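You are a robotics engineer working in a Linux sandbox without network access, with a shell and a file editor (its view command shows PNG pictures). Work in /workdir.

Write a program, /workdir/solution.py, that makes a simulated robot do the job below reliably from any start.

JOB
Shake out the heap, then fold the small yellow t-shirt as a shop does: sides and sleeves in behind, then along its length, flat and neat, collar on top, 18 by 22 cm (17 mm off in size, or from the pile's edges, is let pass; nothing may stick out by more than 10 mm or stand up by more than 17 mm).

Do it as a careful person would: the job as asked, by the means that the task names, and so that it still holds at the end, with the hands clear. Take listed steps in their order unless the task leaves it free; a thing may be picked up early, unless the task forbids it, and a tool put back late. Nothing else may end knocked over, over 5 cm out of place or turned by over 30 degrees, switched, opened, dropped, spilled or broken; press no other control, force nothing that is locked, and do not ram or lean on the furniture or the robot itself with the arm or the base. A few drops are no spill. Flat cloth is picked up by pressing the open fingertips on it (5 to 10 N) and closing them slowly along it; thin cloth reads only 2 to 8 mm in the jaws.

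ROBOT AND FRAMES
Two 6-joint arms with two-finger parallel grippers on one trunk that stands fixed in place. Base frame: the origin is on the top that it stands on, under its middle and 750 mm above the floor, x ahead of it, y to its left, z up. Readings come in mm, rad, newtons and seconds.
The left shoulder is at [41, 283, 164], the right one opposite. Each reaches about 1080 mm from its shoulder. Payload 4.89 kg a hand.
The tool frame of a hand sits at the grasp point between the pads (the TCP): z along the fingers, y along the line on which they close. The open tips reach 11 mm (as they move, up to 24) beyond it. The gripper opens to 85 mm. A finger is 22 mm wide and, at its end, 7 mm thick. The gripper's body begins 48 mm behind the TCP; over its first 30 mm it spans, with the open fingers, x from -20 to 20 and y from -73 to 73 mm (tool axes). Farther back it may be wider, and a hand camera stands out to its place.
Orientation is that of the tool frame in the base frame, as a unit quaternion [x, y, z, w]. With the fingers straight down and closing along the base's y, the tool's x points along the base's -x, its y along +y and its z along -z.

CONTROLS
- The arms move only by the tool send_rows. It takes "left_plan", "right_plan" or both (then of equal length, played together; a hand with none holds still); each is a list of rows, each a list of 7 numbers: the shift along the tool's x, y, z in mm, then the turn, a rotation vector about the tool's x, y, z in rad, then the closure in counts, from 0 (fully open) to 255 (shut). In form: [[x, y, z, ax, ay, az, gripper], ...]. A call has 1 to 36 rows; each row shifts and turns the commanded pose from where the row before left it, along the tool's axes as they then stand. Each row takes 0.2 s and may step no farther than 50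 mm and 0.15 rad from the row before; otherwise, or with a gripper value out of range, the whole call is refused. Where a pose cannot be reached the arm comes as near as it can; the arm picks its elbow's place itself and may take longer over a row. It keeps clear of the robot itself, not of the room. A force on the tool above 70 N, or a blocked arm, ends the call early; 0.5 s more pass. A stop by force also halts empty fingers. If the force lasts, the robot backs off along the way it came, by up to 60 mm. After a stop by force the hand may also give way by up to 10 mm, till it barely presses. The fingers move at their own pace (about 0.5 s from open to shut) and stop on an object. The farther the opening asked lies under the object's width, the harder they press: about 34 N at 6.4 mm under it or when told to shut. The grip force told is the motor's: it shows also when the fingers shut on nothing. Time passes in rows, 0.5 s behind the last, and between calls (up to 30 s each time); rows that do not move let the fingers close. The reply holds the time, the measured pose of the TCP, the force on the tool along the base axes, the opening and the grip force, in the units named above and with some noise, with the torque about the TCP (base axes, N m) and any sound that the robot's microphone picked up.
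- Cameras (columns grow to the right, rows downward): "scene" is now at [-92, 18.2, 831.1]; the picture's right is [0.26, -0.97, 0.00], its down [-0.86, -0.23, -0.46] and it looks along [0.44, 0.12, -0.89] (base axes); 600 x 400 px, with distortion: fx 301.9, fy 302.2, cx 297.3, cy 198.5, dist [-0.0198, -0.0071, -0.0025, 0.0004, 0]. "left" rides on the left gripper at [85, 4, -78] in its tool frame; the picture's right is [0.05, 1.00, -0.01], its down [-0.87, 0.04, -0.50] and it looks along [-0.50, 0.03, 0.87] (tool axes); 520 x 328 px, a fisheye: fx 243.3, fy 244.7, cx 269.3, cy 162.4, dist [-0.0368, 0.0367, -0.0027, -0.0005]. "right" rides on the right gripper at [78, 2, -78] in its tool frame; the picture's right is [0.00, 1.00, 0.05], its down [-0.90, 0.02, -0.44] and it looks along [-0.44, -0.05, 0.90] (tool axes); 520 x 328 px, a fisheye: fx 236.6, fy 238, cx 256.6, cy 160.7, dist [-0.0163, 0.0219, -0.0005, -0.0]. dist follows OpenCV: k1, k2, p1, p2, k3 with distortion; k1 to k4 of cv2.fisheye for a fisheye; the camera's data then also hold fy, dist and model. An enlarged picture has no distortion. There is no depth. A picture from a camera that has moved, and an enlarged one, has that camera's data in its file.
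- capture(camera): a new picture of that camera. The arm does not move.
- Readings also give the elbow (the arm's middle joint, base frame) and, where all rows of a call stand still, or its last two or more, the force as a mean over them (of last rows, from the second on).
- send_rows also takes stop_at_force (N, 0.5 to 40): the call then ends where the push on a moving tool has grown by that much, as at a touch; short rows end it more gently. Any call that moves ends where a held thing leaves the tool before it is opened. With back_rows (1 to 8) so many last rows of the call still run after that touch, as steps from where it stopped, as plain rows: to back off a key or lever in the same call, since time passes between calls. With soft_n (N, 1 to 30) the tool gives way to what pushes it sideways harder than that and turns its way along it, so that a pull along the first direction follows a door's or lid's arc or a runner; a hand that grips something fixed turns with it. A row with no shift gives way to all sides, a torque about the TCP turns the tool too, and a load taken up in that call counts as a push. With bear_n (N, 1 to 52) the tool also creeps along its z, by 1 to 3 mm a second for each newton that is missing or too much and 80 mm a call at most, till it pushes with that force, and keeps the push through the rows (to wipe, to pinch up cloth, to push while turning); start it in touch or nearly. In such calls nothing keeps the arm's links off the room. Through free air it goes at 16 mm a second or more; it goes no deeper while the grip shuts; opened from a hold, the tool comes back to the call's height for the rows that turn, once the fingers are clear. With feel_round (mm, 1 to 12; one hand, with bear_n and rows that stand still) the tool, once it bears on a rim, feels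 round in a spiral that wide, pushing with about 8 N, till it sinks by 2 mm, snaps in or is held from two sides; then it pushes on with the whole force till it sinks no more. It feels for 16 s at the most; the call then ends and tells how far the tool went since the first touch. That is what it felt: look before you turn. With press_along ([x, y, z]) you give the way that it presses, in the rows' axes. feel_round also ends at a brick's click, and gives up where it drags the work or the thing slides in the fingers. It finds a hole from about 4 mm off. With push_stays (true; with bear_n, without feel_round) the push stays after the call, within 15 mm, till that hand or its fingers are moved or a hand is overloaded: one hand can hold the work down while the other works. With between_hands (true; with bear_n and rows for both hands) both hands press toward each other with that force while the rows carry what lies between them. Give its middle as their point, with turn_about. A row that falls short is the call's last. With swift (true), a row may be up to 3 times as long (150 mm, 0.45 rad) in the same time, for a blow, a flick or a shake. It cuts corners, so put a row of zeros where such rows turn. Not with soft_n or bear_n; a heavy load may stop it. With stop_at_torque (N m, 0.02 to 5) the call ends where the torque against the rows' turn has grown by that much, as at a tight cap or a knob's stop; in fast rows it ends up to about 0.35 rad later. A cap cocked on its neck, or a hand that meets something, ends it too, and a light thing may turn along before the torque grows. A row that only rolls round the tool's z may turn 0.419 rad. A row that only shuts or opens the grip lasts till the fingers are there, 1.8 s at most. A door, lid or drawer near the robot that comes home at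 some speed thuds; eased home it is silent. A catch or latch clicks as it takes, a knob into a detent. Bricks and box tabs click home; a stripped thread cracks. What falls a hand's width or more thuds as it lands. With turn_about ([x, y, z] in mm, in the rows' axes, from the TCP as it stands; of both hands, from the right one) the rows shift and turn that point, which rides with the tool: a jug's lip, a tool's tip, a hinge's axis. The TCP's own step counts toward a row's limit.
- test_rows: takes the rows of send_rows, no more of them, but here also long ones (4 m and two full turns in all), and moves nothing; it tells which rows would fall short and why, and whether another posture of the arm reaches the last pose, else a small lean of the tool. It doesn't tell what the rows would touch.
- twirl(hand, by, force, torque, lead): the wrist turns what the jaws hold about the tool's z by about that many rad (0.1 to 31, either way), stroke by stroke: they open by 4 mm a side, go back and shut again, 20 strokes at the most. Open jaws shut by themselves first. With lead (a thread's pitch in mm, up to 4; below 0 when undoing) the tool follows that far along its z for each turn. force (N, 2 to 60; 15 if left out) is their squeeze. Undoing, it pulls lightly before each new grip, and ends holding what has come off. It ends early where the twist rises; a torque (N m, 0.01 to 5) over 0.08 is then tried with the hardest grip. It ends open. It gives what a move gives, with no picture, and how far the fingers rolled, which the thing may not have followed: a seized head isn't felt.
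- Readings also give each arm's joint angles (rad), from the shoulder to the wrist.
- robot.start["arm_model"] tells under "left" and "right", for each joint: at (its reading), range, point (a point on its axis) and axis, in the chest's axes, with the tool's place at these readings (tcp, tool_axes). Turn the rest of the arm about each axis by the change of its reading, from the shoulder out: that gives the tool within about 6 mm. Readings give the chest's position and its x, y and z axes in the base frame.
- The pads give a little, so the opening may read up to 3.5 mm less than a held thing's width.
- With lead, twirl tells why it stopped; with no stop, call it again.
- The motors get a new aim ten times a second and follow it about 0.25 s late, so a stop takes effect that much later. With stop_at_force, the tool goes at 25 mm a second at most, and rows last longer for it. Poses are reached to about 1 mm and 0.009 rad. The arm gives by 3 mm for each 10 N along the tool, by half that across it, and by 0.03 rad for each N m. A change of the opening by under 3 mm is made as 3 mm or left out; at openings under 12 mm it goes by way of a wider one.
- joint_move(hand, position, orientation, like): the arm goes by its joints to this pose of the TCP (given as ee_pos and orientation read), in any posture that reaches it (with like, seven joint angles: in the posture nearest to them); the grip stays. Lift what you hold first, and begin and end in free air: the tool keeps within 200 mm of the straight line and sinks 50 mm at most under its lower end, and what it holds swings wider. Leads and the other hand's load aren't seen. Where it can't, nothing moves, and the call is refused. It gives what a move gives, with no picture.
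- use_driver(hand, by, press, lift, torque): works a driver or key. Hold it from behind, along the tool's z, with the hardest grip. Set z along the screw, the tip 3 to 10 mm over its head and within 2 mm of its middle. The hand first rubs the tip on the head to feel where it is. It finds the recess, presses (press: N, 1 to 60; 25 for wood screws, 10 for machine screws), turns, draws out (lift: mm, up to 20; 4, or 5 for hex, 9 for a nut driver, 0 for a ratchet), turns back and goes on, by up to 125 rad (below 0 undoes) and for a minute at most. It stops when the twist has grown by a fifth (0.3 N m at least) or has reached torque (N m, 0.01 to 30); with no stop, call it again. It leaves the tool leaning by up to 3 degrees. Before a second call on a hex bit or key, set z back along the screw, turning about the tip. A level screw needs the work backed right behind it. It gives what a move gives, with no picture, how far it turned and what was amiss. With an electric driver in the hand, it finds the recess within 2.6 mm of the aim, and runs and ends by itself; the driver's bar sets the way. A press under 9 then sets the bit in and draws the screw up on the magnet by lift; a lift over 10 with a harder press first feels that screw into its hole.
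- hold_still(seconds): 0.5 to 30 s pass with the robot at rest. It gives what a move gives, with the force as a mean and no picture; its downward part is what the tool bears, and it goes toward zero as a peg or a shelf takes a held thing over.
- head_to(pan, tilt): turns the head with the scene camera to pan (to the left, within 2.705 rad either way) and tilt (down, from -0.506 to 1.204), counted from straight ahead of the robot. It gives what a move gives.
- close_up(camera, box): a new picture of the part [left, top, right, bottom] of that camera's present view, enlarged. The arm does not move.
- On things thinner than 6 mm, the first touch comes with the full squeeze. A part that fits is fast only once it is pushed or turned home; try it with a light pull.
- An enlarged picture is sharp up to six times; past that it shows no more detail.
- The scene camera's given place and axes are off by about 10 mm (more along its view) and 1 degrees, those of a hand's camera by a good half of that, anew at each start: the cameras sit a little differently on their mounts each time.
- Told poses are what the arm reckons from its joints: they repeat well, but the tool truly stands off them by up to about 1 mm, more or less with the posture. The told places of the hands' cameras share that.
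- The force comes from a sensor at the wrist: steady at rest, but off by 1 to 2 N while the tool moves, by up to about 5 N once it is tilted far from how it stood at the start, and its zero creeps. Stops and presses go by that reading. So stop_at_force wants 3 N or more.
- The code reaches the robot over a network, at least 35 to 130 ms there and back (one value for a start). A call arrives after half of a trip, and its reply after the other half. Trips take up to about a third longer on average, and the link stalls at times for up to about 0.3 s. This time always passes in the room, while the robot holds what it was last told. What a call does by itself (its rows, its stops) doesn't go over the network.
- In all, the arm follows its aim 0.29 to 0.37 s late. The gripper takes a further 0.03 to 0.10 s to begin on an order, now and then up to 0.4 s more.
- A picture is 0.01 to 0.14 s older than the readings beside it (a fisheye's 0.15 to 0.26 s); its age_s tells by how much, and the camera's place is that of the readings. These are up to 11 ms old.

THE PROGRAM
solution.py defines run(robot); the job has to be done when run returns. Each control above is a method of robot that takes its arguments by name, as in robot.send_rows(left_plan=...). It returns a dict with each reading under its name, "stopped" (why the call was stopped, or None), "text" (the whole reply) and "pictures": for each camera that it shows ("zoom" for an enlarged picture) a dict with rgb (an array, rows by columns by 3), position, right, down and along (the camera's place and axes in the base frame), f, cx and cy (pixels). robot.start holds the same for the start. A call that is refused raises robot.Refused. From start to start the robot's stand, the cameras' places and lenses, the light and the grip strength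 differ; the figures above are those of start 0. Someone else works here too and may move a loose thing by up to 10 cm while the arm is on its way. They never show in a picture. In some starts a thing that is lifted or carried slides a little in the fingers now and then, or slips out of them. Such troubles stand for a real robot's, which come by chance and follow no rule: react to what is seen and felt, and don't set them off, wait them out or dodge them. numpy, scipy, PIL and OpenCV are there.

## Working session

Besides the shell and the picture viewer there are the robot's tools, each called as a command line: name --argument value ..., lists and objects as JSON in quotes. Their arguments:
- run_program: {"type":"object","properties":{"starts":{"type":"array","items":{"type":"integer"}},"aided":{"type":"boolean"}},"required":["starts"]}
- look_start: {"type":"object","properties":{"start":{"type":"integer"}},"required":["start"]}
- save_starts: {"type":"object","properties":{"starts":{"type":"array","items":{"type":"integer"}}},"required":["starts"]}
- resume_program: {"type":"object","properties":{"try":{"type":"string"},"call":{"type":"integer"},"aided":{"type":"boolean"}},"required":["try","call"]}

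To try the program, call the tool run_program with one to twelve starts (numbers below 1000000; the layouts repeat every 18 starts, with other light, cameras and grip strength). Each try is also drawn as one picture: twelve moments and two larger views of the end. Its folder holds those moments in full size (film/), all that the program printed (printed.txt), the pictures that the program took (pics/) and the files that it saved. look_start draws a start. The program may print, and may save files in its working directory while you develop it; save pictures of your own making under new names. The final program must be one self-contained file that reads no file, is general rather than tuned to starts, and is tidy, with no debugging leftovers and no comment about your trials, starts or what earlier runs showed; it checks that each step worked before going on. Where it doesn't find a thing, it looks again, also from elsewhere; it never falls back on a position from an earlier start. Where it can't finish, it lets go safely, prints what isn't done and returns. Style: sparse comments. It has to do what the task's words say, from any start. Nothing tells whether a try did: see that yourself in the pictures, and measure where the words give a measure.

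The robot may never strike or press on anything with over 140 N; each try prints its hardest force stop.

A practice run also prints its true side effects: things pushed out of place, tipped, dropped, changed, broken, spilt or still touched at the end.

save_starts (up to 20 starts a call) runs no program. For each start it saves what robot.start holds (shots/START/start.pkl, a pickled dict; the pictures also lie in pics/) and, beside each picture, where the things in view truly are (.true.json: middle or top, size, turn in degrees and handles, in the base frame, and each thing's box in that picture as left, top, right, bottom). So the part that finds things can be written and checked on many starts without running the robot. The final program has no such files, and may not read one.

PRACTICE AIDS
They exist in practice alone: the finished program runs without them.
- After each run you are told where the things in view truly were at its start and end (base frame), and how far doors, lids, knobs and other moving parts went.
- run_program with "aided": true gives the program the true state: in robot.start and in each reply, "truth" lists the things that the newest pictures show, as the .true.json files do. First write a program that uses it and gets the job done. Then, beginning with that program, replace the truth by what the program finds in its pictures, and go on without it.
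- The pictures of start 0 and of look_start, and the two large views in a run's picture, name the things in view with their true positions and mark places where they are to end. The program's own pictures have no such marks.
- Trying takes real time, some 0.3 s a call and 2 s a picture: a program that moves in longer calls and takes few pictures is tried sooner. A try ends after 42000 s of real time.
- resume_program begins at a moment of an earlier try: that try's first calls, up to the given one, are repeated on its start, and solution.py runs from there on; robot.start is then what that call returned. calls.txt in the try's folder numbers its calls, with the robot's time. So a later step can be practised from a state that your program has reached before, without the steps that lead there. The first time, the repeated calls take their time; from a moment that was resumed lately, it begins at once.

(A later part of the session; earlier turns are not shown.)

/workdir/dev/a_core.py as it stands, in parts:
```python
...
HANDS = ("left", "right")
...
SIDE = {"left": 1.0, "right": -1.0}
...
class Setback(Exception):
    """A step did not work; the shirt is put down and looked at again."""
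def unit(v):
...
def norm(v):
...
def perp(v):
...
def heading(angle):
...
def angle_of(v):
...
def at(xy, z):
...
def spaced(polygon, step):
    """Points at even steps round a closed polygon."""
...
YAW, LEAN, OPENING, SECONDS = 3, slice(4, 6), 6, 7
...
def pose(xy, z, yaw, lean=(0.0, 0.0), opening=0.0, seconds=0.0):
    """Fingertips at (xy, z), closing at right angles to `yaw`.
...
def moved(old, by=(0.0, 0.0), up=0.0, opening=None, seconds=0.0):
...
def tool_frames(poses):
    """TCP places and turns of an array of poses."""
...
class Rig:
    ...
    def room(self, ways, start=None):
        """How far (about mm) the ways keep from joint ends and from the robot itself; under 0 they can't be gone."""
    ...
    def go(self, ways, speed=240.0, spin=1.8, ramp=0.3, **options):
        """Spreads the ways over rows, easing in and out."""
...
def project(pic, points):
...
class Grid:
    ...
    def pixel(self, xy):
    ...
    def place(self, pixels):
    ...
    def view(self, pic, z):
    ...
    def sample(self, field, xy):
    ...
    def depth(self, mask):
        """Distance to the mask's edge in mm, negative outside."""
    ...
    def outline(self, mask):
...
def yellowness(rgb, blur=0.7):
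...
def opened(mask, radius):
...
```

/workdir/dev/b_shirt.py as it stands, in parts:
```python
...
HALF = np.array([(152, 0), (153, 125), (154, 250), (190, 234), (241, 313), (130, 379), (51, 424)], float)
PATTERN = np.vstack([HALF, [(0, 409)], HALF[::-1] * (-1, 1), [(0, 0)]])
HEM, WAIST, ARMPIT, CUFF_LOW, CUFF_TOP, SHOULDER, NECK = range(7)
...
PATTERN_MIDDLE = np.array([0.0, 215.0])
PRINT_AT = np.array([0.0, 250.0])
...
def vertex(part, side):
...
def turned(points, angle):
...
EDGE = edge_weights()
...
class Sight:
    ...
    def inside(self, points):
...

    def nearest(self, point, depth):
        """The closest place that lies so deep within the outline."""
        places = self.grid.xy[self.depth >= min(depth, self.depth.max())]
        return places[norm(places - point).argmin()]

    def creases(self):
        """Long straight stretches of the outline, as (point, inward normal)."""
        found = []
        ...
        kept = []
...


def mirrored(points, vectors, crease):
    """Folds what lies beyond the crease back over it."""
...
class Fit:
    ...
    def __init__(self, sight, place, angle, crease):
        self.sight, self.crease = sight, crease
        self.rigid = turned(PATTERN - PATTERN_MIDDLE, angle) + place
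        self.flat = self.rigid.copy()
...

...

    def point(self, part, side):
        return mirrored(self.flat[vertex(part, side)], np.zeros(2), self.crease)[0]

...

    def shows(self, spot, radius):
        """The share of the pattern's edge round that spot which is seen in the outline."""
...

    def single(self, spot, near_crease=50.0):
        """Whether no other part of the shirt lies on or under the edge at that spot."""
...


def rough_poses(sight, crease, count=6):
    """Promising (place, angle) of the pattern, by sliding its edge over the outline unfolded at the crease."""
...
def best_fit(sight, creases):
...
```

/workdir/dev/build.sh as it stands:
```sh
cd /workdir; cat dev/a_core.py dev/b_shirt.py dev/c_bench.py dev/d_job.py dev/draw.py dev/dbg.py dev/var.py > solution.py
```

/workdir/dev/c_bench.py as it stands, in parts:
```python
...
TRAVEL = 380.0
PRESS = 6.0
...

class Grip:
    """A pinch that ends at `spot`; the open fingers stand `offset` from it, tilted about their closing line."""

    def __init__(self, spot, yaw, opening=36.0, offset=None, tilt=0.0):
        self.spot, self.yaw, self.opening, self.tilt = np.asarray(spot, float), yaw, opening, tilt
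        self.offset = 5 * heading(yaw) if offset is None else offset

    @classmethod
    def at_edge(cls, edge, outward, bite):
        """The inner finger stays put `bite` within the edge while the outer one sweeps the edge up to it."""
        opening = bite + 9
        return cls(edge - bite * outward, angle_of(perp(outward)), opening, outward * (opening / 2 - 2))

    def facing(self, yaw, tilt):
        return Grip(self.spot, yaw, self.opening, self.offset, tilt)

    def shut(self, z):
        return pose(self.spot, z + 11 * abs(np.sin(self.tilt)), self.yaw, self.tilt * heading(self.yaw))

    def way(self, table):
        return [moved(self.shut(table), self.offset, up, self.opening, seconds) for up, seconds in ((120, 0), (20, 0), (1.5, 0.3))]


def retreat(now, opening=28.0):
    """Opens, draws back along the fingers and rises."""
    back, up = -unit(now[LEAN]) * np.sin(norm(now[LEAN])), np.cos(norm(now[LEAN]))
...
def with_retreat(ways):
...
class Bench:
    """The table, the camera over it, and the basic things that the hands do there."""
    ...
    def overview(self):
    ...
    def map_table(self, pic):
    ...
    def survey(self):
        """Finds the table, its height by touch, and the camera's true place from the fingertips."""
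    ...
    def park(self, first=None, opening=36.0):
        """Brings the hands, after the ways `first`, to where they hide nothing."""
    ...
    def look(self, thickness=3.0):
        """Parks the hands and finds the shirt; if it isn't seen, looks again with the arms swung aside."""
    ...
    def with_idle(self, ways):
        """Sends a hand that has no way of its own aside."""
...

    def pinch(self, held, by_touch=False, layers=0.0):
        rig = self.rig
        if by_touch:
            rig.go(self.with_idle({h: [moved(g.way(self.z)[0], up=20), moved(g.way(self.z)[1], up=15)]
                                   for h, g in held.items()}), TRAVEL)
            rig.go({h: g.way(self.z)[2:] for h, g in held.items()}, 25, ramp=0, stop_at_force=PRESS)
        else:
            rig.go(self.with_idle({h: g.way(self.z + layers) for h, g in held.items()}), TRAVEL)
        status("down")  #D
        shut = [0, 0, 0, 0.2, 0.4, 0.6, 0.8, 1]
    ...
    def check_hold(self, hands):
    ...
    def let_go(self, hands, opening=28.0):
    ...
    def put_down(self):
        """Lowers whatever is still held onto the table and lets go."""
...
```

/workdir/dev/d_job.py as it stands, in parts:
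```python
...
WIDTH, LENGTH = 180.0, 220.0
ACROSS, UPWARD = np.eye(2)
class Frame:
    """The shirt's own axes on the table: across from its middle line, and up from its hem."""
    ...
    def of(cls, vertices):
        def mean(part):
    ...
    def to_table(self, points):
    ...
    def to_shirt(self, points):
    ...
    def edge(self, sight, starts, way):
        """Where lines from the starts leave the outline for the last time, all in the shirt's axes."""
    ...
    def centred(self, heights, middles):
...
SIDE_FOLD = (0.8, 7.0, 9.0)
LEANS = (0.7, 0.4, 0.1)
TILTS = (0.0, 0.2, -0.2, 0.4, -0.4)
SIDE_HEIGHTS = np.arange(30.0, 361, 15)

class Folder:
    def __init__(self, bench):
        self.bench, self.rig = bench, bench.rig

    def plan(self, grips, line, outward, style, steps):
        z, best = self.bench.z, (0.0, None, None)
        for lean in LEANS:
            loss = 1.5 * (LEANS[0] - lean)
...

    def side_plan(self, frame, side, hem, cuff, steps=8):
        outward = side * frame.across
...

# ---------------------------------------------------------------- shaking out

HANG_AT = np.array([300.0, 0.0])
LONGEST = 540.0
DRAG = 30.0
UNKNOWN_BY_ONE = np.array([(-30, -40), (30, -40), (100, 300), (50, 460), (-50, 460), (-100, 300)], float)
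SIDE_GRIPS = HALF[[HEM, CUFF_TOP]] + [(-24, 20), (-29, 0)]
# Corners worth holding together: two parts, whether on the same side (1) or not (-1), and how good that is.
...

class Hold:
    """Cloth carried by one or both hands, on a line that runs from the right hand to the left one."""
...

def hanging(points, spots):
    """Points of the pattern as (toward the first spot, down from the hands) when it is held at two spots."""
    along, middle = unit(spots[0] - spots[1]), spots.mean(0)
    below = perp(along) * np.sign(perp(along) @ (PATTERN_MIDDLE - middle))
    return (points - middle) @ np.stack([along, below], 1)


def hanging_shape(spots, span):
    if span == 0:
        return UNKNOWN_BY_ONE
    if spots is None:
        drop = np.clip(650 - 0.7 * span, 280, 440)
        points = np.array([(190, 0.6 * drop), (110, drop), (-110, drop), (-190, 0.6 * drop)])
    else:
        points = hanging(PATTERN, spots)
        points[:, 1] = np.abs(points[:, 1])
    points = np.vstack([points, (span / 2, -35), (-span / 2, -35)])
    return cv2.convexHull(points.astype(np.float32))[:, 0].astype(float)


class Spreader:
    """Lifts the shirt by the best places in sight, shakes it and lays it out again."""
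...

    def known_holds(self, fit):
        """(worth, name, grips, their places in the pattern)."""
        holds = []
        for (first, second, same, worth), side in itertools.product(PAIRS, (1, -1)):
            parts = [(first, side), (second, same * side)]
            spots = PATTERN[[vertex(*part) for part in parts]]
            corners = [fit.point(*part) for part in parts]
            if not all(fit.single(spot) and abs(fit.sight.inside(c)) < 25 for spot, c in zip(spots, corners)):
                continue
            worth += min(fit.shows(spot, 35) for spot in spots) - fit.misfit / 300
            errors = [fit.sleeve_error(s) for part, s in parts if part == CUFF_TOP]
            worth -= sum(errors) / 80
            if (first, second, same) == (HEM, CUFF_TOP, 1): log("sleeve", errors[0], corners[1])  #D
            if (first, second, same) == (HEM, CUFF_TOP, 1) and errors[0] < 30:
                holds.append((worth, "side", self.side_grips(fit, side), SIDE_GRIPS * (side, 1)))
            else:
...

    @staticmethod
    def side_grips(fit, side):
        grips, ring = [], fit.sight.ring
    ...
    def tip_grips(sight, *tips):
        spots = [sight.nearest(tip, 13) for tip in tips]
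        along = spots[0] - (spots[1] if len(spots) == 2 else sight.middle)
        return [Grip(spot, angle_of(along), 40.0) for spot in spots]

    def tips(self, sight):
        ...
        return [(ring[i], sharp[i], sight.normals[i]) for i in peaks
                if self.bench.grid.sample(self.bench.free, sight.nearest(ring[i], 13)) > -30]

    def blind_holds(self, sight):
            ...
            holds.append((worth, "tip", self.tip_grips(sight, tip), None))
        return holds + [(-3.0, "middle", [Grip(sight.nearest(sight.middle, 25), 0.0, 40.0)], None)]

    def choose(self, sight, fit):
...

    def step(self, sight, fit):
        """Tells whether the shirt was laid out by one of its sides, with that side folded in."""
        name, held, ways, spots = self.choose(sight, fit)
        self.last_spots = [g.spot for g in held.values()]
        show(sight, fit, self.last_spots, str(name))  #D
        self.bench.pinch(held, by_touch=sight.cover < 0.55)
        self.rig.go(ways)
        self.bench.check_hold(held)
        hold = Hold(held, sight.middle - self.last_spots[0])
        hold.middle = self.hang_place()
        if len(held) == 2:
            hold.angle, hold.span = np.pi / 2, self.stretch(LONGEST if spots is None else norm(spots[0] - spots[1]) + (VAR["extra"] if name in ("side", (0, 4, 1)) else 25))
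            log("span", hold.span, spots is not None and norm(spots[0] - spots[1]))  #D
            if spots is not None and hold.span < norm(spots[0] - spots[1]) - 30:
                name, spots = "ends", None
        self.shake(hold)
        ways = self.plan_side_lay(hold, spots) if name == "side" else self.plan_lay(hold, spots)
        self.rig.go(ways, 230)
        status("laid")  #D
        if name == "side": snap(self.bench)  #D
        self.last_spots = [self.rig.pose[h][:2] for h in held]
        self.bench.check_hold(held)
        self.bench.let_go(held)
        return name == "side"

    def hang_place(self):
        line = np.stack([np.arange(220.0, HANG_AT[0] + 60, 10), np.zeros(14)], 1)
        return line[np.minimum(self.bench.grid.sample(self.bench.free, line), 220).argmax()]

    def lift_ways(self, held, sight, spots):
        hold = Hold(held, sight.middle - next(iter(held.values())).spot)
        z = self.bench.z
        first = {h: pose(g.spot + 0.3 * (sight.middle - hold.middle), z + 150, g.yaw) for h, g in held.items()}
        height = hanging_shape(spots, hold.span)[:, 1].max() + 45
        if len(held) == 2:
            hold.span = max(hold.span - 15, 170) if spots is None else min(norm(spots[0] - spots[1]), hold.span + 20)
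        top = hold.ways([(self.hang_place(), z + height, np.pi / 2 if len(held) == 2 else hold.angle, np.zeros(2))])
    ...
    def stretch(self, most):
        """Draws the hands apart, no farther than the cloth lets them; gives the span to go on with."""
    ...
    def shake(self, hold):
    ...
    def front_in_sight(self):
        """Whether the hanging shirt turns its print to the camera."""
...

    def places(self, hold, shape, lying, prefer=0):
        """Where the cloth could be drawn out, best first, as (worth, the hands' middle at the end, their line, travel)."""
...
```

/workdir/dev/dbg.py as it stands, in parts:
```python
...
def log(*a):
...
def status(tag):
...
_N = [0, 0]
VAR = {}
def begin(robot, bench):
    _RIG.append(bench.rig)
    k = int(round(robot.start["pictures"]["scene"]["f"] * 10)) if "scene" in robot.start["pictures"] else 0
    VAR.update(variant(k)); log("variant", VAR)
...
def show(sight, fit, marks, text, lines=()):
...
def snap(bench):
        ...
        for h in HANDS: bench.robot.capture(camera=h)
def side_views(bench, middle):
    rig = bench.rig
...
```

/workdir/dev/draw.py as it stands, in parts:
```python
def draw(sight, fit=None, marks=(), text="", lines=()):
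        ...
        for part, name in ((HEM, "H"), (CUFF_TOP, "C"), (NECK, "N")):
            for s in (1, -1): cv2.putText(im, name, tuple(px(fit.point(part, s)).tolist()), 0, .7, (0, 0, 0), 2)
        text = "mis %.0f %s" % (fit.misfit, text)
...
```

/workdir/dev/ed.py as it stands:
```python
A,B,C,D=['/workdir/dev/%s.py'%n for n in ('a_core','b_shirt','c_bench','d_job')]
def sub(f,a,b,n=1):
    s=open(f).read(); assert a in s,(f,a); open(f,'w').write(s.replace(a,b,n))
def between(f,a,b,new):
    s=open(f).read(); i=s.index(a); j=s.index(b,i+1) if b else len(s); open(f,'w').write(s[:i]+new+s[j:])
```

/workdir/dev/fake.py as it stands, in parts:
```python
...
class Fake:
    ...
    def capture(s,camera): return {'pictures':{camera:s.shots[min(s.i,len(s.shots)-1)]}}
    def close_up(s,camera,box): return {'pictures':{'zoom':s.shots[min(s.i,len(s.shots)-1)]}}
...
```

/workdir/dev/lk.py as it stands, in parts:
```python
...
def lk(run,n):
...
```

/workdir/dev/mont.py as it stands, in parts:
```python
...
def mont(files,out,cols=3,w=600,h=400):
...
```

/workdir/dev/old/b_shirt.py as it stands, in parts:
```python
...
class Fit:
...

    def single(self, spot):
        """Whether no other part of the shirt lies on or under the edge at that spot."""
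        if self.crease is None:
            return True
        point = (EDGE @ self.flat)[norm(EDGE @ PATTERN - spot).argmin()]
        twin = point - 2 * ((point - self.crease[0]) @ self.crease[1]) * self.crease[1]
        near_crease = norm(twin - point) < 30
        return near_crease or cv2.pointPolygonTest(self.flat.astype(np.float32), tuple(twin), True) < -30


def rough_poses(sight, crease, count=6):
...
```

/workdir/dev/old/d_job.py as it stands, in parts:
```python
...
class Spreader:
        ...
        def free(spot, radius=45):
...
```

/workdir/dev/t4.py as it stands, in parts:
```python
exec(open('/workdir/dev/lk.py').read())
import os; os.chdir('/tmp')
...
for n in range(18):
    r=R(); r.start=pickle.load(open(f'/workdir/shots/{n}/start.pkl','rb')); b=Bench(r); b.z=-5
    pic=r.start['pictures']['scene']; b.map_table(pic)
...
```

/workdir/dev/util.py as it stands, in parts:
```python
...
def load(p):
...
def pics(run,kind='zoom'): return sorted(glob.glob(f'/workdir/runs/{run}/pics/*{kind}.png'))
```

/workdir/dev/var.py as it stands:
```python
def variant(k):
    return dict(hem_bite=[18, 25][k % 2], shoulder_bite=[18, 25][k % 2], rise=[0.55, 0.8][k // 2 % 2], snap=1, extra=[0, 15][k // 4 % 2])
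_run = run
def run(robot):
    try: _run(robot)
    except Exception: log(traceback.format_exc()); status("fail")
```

View /workdir/m1.png

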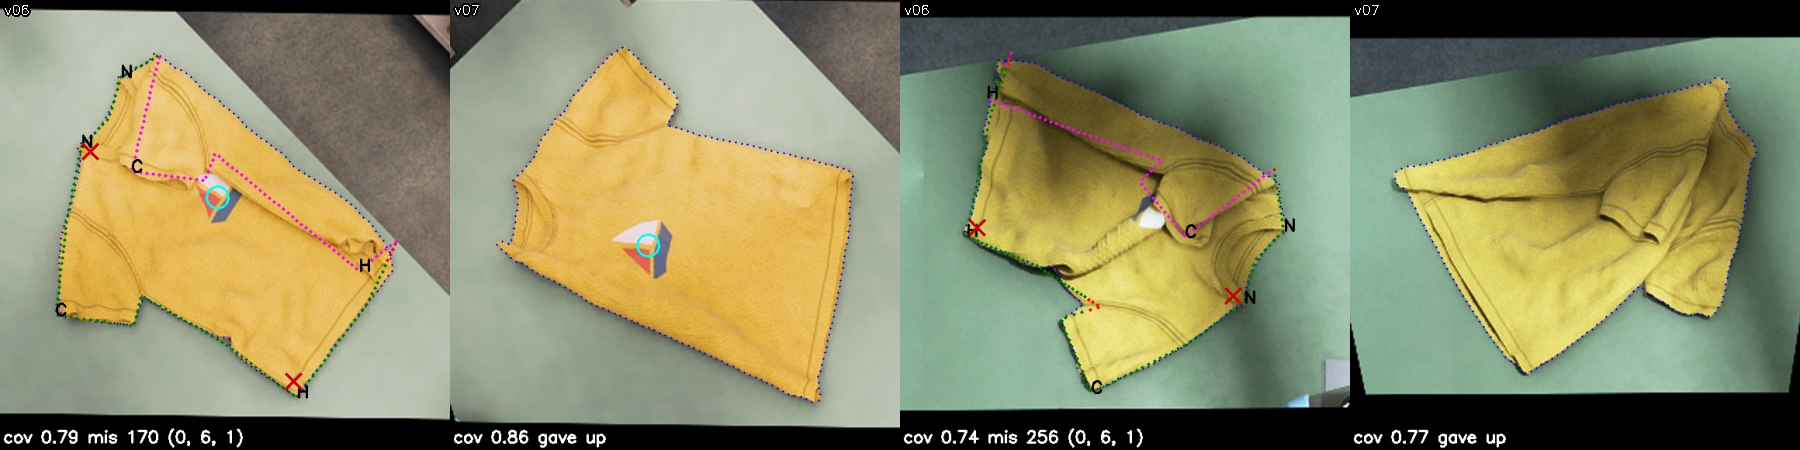

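```bash
cd /workdir && mkdir -p dev/old/v11 && cp dev/[a-d]_*.py dev/old/v11/ && cat > /tmp/e.py <<'EOF'
exec(open('/workdir/dev/ed.py').read())
# ---- shirt
between(B,'    def nearest(self, point, depth):','    def creases(self):','''    def nearest(self, point, depth):
        """The closest place that lies so deep within the outline."""
        places = self.grid.xy[np.abs(self.depth - min(depth, self.depth.max())) < 0.6 * self.grid.cell]
        return places[norm(places - point).argmin()]

''')
sub(B,'''        self.sight, self.crease = sight, crease
''','''        self.sight, self.angle, self.crease = sight, angle, crease
''')
between(B,'    def point(self, part, side):','    def shows(self','''    def unfolded(self, spot):
        """Where a spot near the pattern's edge would lie without the crease."""
        mix = EDGE[norm(EDGE @ PATTERN - spot).argmin()]
        return mix @ self.flat + turned(spot - mix @ PATTERN, self.angle)

    def point(self, spot):
        return mirrored(self.unfolded(spot), np.zeros(2), self.crease)[0]

    def face_up(self, spots):
        """Whether these spots lie in one sheet with the print that is seen."""
        if self.sight.print is None or self.crease is None:
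            return self.sight.print is not None
        depths = (np.array([self.unfolded(spot) for spot in (*spots, PRINT_AT)]) - self.crease[0]) @ self.crease[1]
        return depths.min() > 25 or depths.max() < -25

''')
between(B,'    def single(self, spot','def rough_poses','''    def single(self, spot):
        """Whether no other part of the shirt lies on or under that spot, a folded tip aside."""
        if self.crease is None:
            return True
        point = self.unfolded(spot)
        twin = point - 2 * ((point - self.crease[0]) @ self.crease[1]) * self.crease[1]
        return norm(twin - point) < 50 or cv2.pointPolygonTest(self.flat.astype(np.float32), tuple(twin), True) < -22


''')
sub('/workdir/dev/draw.py','fit.point(part, s)','fit.point(PATTERN[vertex(part, s)])')
# ---- bench
sub(C,'''    def pinch(self, held, by_touch=False, layers=0.0):
        rig = self.rig
        if by_touch:
            rig.go(self.with_idle({h: [moved(g.way(self.z)[0], up=20), moved(g.way(self.z)[1], up=15)]
                                   for h, g in held.items()}), TRAVEL)
            rig.go({h: g.way(self.z)[2:] for h, g in held.items()}, 25, ramp=0, stop_at_force=PRESS)
        else:
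            rig.go(self.with_idle({h: g.way(self.z + layers) for h, g in held.items()}), TRAVEL)
''','''    def check_unmoved(self, sight):
        rgb = self.grid.view(self.overview(), self.z + 3)
        yellow = opened((yellowness(rgb) > self.tone + 0.2) & self.top, 2)
        astray = (yellow & (sight.depth < -8) & (sight.depth > -130)).sum() * self.grid.cell ** 2
        log("astray", astray)  #D
        if astray > 400:
            raise Setback("the shirt has been moved")

    def pinch(self, held, sight, by_touch=False, layers=0.0):
        rig = self.rig
        rig.go(self.with_idle({h: g.way(self.z)[:1] for h, g in held.items()}), TRAVEL)
        self.check_unmoved(sight)
        if by_touch:
            rig.go({h: [moved(g.way(self.z)[1], up=15)] for h, g in held.items()}, TRAVEL)
            rig.go({h: g.way(self.z)[2:] for h, g in held.items()}, 25, ramp=0, stop_at_force=PRESS)
        else:
            rig.go({h: g.way(self.z + layers)[1:] for h, g in held.items()}, TRAVEL)
''')
between(C,'class Grip:','def retreat','''class Grip:
    """A pinch that ends at `spot`; the open fingers stand `offset` from it, tilted about their closing line."""

    def __init__(self, spot, yaw, opening=40.0, offset=None, lean=(0.0, 0.0), tilt=0.0):
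        self.spot, self.yaw, self.opening, self.lean, self.tilt = np.asarray(spot, float), yaw, opening, lean, tilt
        self.offset = 5 * heading(yaw) if offset is None else offset

    @classmethod
    def at_edge(cls, edge, outward, bite, slant=0.0):
        """The inner finger stays put `bite` within the edge while the outer one sweeps the edge up to it."""
        opening = bite + 9
        return cls(edge - bite * outward, angle_of(perp(outward)), opening, outward * (opening / 2 - 2), -slant * outward)

    def facing(self, yaw, tilt):
        return Grip(self.spot, yaw, self.opening, self.offset, self.lean, tilt)

    def shut(self, z):
        return pose(self.spot, z + 11 * abs(np.sin(self.tilt)), self.yaw, self.lean + self.tilt * heading(self.yaw))

    def way(self, table):
        low = 1.5 + norm(self.lean) * self.opening / 2
        return [moved(self.shut(table), self.offset, up, self.opening, seconds) for up, seconds in ((120, 0), (20, 0), (low, 0.3))]


''')
# ---- job
between(D,'    def side_plan(self','# ---------------------------------------------------------------- shaking out','''    def side_plan(self, frame, side, hem, cuff, steps=8, deeper=0.0):
        outward = side * frame.across
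        grips = [Grip.at_edge(frame.to_table(edge), outward, bite + deeper) for edge, bite in ((hem, 24), (cuff, 30))]
        return self.plan(grips, frame.origin + outward * (WIDTH / 2 - 3), outward, SIDE_FOLD, steps)

    def length_plan(self, frame, shoulders, line, steps=8, deeper=0.0):
        grips = [Grip.at_edge(edge, frame.axis, VAR["shoulder_bite"] + deeper, 0.08) for edge in frame.to_table(shoulders)]
        return self.plan(grips, frame.to_table((0, line)), frame.axis, (VAR["rise"], 8.0, 12.0), steps)

    def ease(self, frame, side):
        """How freely the arms could go on folding a shirt that lay there with that side still open."""
        first = self.side_plan(frame, side, (HALF[HEM] + (0, 16)) * (side, 1), HALF[CUFF_TOP] * (side, 1), 2)[0]
        return first and min(first, self.length_plan(frame, [(68, 412), (-68, 412)], 208, 2)[0])

    def carry_out(self, plan, sight, layers=0.0):
        _, held, ways = plan
        self.tries += 1
        if not held:
            self.tries = len(DEEPER)
            raise Setback("the fold is out of reach")
        show(sight, None, [g.spot for g in held.values()] + [w[-1][:2] for w in ways.values()], "fold %.1f %s" % (norm(ways["left"][-1][LEAN]), [g.tilt for g in held.values()]))  #D
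        self.bench.pinch(held, sight, layers=layers)
        snap(self.bench)  #D
        self.rig.go(ways, 170)
        status("folded")  #D
        snap(self.bench)  #D
        self.bench.check_hold(held)
        self.bench.let_go(held)
        self.tries = 0

    def half_folded(self, fit):
        """The frame and the open side of a shirt that lies flat on its front with one side folded in, else None."""
        if fit is None or fit.crease is None or fit.sight.print is not None:
            return None
        sight, frame = fit.sight, Frame.of(fit.flat)
        if abs(fit.crease[1] @ frame.across) < 0.98:
            return None
        side = np.sign(fit.crease[1] @ frame.across)
        frame = frame.centred(SIDE_HEIGHTS, frame.side(sight, -side, SIDE_HEIGHTS) + side * WIDTH / 2)
        crease = -side * frame.side(sight, -side, SIDE_HEIGHTS) - WIDTH / 2
        body = side * frame.side(sight, side, SIDE_HEIGHTS[SIDE_HEIGHTS < 200])
        hem = frame.edge(sight, [(side * x, 100) for x in range(-75, 130, 15)], -UPWARD)[:, 1]
        reach, top = (frame.to_shirt(sight.ring) * (side, 1)).max(0)
        log("half", fit.misfit, "crease", crease.astype(int), "body", body.astype(int), "hem", hem.astype(int), reach, top)  #D
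        if np.abs(crease).max() < 14 and abs(body.mean() - HALF[WAIST, 0]) < 22 and np.ptp(body) < 25 and np.ptp(hem) < 40 and reach - body[-1] > 60:
            return frame, side
        return None

    def fold_side(self, sight, frame, side):
        ring = frame.to_shirt(sight.ring) * (side, 1)
        reach = ring[:, 0].max()
        cuff = (side * reach, ring[ring[:, 0] > reach - 25, 1].mean())
        width = frame.side(sight, side, [35])[0]
        hem = frame.edge(sight, [(width - side * 18, 100)], -UPWARD)[0, 1] + 16
        self.frame = frame
        self.carry_out(self.side_plan(frame, side, (frame.side(sight, side, [hem])[0], hem), cuff, deeper=DEEPER[self.tries]), sight)

    def strip(self, sight):
        """The frame of a shirt that has both sides folded in evenly, else None."""
        frame = Frame(sight.middle - 210 * self.frame.axis, self.frame.axis)
        for _ in range(2):
            sides = np.array([frame.side(sight, s, SIDE_HEIGHTS) for s in (1, -1)])
            frame = frame.centred(SIDE_HEIGHTS, sides.mean(0))
        hem = frame.edge(sight, [(x, 100) for x in range(-75, 76, 15)], -UPWARD)[:, 1]
        log("strip", *sides.astype(int), hem.astype(int))  #D
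        if np.abs(np.abs(sides) - WIDTH / 2).max() < 14 and np.ptp(hem) < 30 and sight.print is None:
            return Frame(frame.to_table((0, np.median(hem))), frame.axis)
        return None

    def fold_length(self, sight, frame):
        if not self.tries: relief_pictures(self.bench, frame.to_table((0, 300)))  #D
        top = frame.to_shirt(sight.ring)[:, 1].max()
        shoulders = frame.edge(sight, [(68, 250), (-68, 250)], UPWARD)
        log("top", top, shoulders)  #D
        self.frame = frame
        self.carry_out(self.length_plan(frame, shoulders, top / 2 - 3, deeper=DEEPER[self.tries]), sight, 0.5)

    def neat(self, sight):
        frame = self.frame
        p = frame.to_shirt(sight.ring); log("packet", p.min(0), p.max(0))  #D
        show(sight, None, [], "end", [frame.to_table([(-90, 0), (90, 0), (90, 220), (-90, 220)])])  #D
        relief_pictures(self.bench, sight.middle)  #D
        side_views(self.bench, sight.middle)  #D
        return True


''')
sub(D,'''        self.bench, self.rig = bench, bench.rig

    def plan(''','''        self.bench, self.rig = bench, bench.rig
        self.frame = None
        self.tries = 0

    def plan(''')
sub(D,'''SIDE_HEIGHTS =''','''DEEPER = (0.0, 6.0, -4.0, 12.0)
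SIDE_HEIGHTS =''')
between(D,'SIDE_GRIPS = ','class Hold:','''INSET = 13.0
SPOTS = {"corner": (139, 13), "hem": (90, 13), "cuff": (224, 309), "shoulder": (123, 368), "yoke": (90, 387), "neck": (49, 409)}
# Spots worth holding together, whether on the same side (1) or not (-1), and how good that is.
FOLD_LINE = ("hem", "yoke", 1)
PAIRS = {FOLD_LINE: 5.0, ("corner", "yoke", 1): 3.0, ("corner", "shoulder", 1): 2.7, ("corner", "neck", 1): 2.6,
         ("corner", "cuff", 1): 1.9, ("corner", "cuff", -1): 1.7, ("cuff", "cuff", -1): 1.3, ("corner", "corner", -1): 1.2,
         ("corner", "neck", -1): 1.1, ("cuff", "neck", -1): 1.0}


''')
between(D,'    def known_holds(self','    @staticmethod\n    def tip_grips','''    def known_holds(self, fit):
        """(worth, name, grips, their places in the pattern)."""
        holds = []
        for (name, worth), side in itertools.product(PAIRS.items(), (1, -1)):
            spots = np.array([SPOTS[name[0]], SPOTS[name[1]]], float) * [(side, 1), (side * name[2], 1)]
            points = [fit.point(spot) for spot in spots]
            if not all(fit.single(spot) and abs(fit.sight.inside(p) - INSET) < 25 for spot, p in zip(spots, points)):
                continue
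            shown = min(fit.shows(spot, 40) for spot in spots)
            if name == FOLD_LINE and not (fit.face_up(spots) and shown > 0.85 and fit.shows(HALF[HEM] * (side, 1), 80) > 0.8):
                continue
            holds.append((worth + 1.5 * shown - 0.5 - fit.misfit / 300, name, self.tip_grips(fit.sight, *points), spots))
        return holds

''')
sub(D,'''        spots = [sight.nearest(tip, 13) for tip in tips]''','''        spots = [sight.nearest(tip, INSET) for tip in tips]''')
sub(D,'angle_of(along), 40.0)','angle_of(along))')
sub(D,'sight.nearest(ring[i], 13)','sight.nearest(ring[i], INSET)')
sub(D,'[Grip(sight.nearest(sight.middle, 25), 0.0, 40.0)]','[Grip(sight.nearest(sight.middle, 60), 0.0)]')
between(D,'    def step(self, sight, fit):','    def hang_place','''    def step(self, sight, fit):
        """Tells whether the shirt was laid on its front with one side folded in."""
        name, held, ways, spots = self.choose(sight, fit)
        self.last_spots = [g.spot for g in held.values()]
        show(sight, fit, self.last_spots, str(name))  #D
        self.bench.pinch(held, sight, by_touch=sight.cover < 0.55)
        if name == FOLD_LINE: snap(self.bench)  #D
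        self.rig.go(ways)
        self.bench.check_hold(held)
        hold = Hold(held, sight.middle - self.last_spots[0])
        hold.middle = self.hang_place()
        if len(held) == 2:
            most = LONGEST if spots is None else norm(spots[0] - spots[1]) + (VAR["extra"] if name == FOLD_LINE else 15)
            log("span", hold.span, most)  #D
            hold.angle, hold.span = np.pi / 2, self.stretch(most)
            if spots is not None and hold.span < most - 50:
                name, spots = "ends", None
        self.shake(hold)
        ways, folding = None, False
        if spots is None:
            ways = self.plan_lay(hold, spots)
        else:
            on_front = 1 if self.front_in_sight() else -1
            if name == FOLD_LINE:
                ways = self.plan_last_lay(hold, spots, on_front)
                folding = ways is not None
            ways = ways or self.plan_lay(hold, spots, -on_front)
        self.rig.go(ways, 230)
        status("laid")  #D
        if folding: snap(self.bench)  #D
        self.last_spots = [self.rig.pose[h][:2] for h in held]
        self.bench.check_hold(held)
        self.bench.let_go(held)
        return folding

''')
sub(D,'''            hold.span = max(hold.span - 15, 170) if spots is None else min(norm(spots[0] - spots[1]), hold.span + 20)''',
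'''            hold.span = max(hold.span - 15, 170) if spots is None else min(norm(spots[0] - spots[1]), hold.span + 10)''')
between(D,'    def places(self',None,'''    def places(self, hold, shape, needed, signs):
        """Where the cloth could be drawn out, best first, as (worth, the hands' middle at the end, their line, travel).

        The points `needed` must come to lie in the open; `signs` gives the cost of going either way from the hands' line.
        """
        bench, two = self.bench, len(hold.hands) == 2
        drop = shape[:, 1].max() + DRAG
        hang = np.linspace((shape[:, 0].min(), drop), (shape[:, 0].max(), drop), 12)
        middles = bench.grid.xy[::8, ::8][bench.free[::8, ::8] > 70]
        middles = middles[norm(middles - HANG_AT) < 300]
        options = []
        for turn in np.radians(np.arange(-80, 81, 8) if two else np.arange(-180, 180, 15)):
            for sign, cost in signs.items():
                line = heading(hold.angle + turn)
                travel = sign * perp(line)
                axes = np.array([line, -travel])
                ends = middles - shape.mean(0) @ axes

                def least(field, points):
                    return bench.grid.sample(field, ends[:, None] + points @ axes).min(1)

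                clear = np.min([least(bench.free, spaced(needed, 35)), least(bench.clear, spaced(shape, 35)),
                                least(bench.free, spaced(shape, 35)) + 50, least(bench.clear, hang) - 10,
                                least(bench.brink, hang[3:-3]) + 90], 0)
                awkward = cost + (4 * abs(turn) if two else 25 * abs(travel[0]) + 2 * abs(turn))
                worth = np.minimum(clear, 35) - 0.04 * norm(middles - (330, 0)) - awkward
                order = np.argsort(-worth)
                options += [(worth[i], ends[i], hold.angle + turn, travel) for i in [*order[:8], *order[8:80:4]]]
        return sorted(options, key=lambda option: -option[0])

    def lay_ways(self, hold, drop, end, angle, travel):
        """The ways that draw the cloth out, and how far the hands lean at their end."""
        path = [(drop + DRAG, drop + 30, 0), (drop + DRAG - 8, drop, 0), (0.5 * drop + 12, 0.5 * drop, 0.3),
                (50, 32, 1), (0, 11, 1)]
        for lean in LEANS:
            ways = hold.ways([(end - before * travel, self.bench.z + up, angle, -share * lean * travel) for before, up, share in path])
            if self.rig.room(with_retreat(ways)) > 5:
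                return ways, lean
        return None, None

    def plan_lay(self, hold, spots, prefer=0):
        shape = needed = hanging_shape(spots, hold.span)
        if spots is not None:
            needed = hanging_shape(spots, hold.span, BODY)
        signs = {sign: 60 * (sign == -prefer) for sign in (-1, 1)[:len(hold.hands)]}
        for worth, *place in self.places(hold, shape, needed, signs):
            ways, _ = self.lay_ways(hold, shape[:, 1].max(), *place)
            if ways:
                log("lay", prefer, worth, *place)  #D
                VAR["planned"] = (worth, *place, _, None, None)  #D
                return ways
        raise Setback("there is no room to lay the shirt out")

    def plan_last_lay(self, hold, spots, sign):
        """Lays the shirt where the other folds can follow, if there is such a place."""
        pattern = hanging(PATTERN, spots)
        lying = np.column_stack([pattern[:, 0], np.maximum(pattern[:, 1], -10)])
        best = (-45.0, None)
        for worth, end, angle, travel in self.places(hold, lying, lying, {sign: 0}):
            if worth <= best[0] + 3:
                break
            ways, lean = self.lay_ways(hold, lying[:, 1].max(), end, angle, travel)
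            if ways and worth - 15 * (LEANS[0] - lean) > best[0]:
                frame = Frame.of(end + pattern @ np.array([heading(angle), -travel]))
                ease = self.folder.ease(frame, -np.sign(travel @ frame.across))
                worth -= 15 * (LEANS[0] - lean) + np.interp(ease, (0, 1, 2.8), (100, 40, 0))
                if worth > best[0]:
                    best = (worth, ways)
                    VAR["planned"] = (worth, end, angle, travel, lean, frame.origin, frame.axis); VAR["ease"] = ease  #D
        log("last lay", sign, *(VAR["planned"] if best[1] else ["none"]))  #D
        return best[1]


def run(robot):
    bench = Bench(robot)
    begin(robot, bench)  #D
    bench.survey()
    folder = Folder(bench)
    spreader = Spreader(bench, folder)
    folds = 0
    for _ in range(10):
        try:
            sight = bench.look((3, 4, 5, 10)[folds])
            fit = best_fit(sight, [None] + sight.creases()) if sight.cover > 0.48 else None
            log("look", folds, sight.cover, fit and fit.misfit)  #D
            if folder.tries >= len(DEEPER):
                folds = 0
            if folds == 3 and folder.neat(sight):
                return
            if folds == 2 and (frame := folder.strip(sight)):
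                folder.fold_length(sight, frame)
                folds = 3
            elif folds == 1 and (found := folder.half_folded(fit)):
                folder.fold_side(sight, *found)
                folds = 2
            else:
                folds = folder.tries = 0
                folds = int(spreader.step(sight, fit))
        except Setback as trouble:
            log("SETBACK", trouble, bench.rig.reading["text"][-200:].replace("\\n", "|"))  #D
            bench.put_down()
    show(bench.look(), None, [], "gave up")  #D
''')
between(D,'def hanging(points','class Spreader:','''def hanging(points, spots):
    """Points of the pattern as (toward the first spot, down from the fingertips) when it is pinched up at two spots."""
    along, middle = unit(spots[0] - spots[1]), spots.mean(0)
    below = perp(along) * np.sign(perp(along) @ (PATTERN_MIDDLE - middle))
    return (points - middle) @ np.stack([along, below], 1) - (0, 12)


def hanging_shape(spots, span, pattern=PATTERN):
    if span == 0:
        return UNKNOWN_BY_ONE
    if spots is None:
        drop = np.clip(650 - 0.7 * span, 280, 440)
        points = np.array([(190, 0.6 * drop), (110, drop), (-110, drop), (-190, 0.6 * drop)])
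    else:
        points = hanging(pattern, spots)
        points[:, 1] = np.abs(points[:, 1])
    points = np.vstack([points, (span / 2 + INSET, -25), (-span / 2 - INSET, -25)])
    return cv2.convexHull(points.astype(np.float32))[:, 0].astype(float)


''')
sub(D,'INSET = 13.0','BODY = PATTERN[np.abs(PATTERN[:, 0]) < 170]\nINSET = 13.0')
# ---- debug
sub('/workdir/dev/dbg.py','def side_views','''def relief_pictures(bench, middle):
    rig, best = bench.rig, None
    for h in HANDS:
        bearing = rig.arm[h].bearing(middle)
        for a in np.radians(np.arange(-180, 180, 15)):
            d = heading(bearing + a)
            ps = [pose(middle + 110 * d + s * perp(d), bench.z + 310, bearing + a, -0.26 * d, 85) for s in (-70, 0, 70)]
            tcp, turn = tool_frames(np.array(ps[1:2])); eye = tcp[0] + turn.apply([82, 0, -78])[0]
            ps = [moved(p, middle - eye[:2]) for p in ps]
            if rig.room(bench.with_idle({h: ps}), bench.rest) > 10:
                s = -abs(bearing + a - bench.rest[h][YAW]) - norm(ps[1][:2] - bench.rest[h][:2]) / 300
                if not best or s > best[0]: best = (s, h, ps)
    if not best: return log("no relief")
    _, h, ps = best; pics = []
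    for p in ps:
        rig.go(bench.with_idle({h: [p]}), TRAVEL)
        if not pics: wide = bench.robot.capture(camera=h)["pictures"][h]; first = p
        uv = project(wide, [at(middle - (p - first)[:2] + 160 * heading(a), bench.z + 10) for a in np.arange(0, 6.3, 0.2)])
        lo, hi = np.maximum(uv.min(0), 0), np.minimum(uv.max(0), wide["rgb"].shape[1::-1])
        pics.append(bench.robot.close_up(camera=h, box=[int(v) for v in (*lo, *hi)])["pictures"]["zoom"])
    _N.append(0); pickle.dump(dict(pics=pics, z=bench.z, middle=middle, tone=bench.tone), open("relief%02d.pkl" % (len(_N) - 2), "wb"))
    bench.park()
def side_views''')
open('/workdir/dev/var.py','w').write('''def variant(k):
    return dict(shoulder_bite=22, rise=[0.6, 0.85][k // 2 % 2], snap=1, extra=[0, 10][k // 4 % 2])
_run = run
def run(robot):
    try: _run(robot)
    except Exception: log(traceback.format_exc()); status("fail")
''')
EOF
python3 /tmp/e.py && sh dev/build.sh && cat > dev/t2.py <<'EOF'
exec(open('/workdir/dev/lk.py').read())
import os; os.chdir('/tmp')
class R: pass
ims=[]; VAR.update(variant(0))
for n in map(int,sys.argv[1:]):
    r=R(); r.start=pickle.load(open(f'/workdir/shots/{n}/start.pkl','rb')); b=Bench(r); b.z=-5
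    pic=r.start['pictures']['scene']; b.map_table(pic); f=Folder(b); s=Spreader(b,f)
    for last in (1,0):
     for sign in (-1,1):
      for flip in (1,-1):
        spots=np.array([SPOTS['hem' if last else 'corner'],SPOTS['yoke']],float)[::flip]; span=norm(spots[0]-spots[1])
        held={h:Grip((300,SIDE[h]*span/2),-SIDE[h]*np.pi/2) for h in HANDS}
        hold=Hold(held,None); b.rig.pose={h:pose(g.spot,380,g.yaw) for h,g in held.items()}
        im=b.grid.view(pic,b.z)[...,::-1].copy(); t=time.time()
        w=s.plan_last_lay(hold,spots,sign) if last else s.plan_lay(hold,spots,sign)
        if w:
            worth,end,angle,travel,lean,o,ax=VAR['planned']
            px=lambda p:b.grid.pixel(p).astype(np.int32)
            P=hanging(PATTERN,spots); P[:,1]=np.abs(P[:,1])
            cv2.polylines(im,[px(end+P@np.array([heading(angle),-travel]))],True,(0,0,255),3)
            for h in w: cv2.polylines(im,[px(np.array(w[h]))],False,(255,0,0),2)
            txt='%d s%d w%.0f l%.1f e%.1f %.0fs'%(n,sign,worth,lean,VAR.get('ease',0)*last,time.time()-t)
        else: txt='%d none %.0fs'%(n,time.time()-t)
        cv2.putText(im,txt,(5,40),0,1.3,(255,255,255),3); ims.append(im)
mont(ims,'/workdir/m1.png',8,240,196)
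EOF
time python3 dev/t2.py 0 5 7 17 16 6
```

```text
real	1m9.158s
user	1m8.995s
sys	0m0.323s
```

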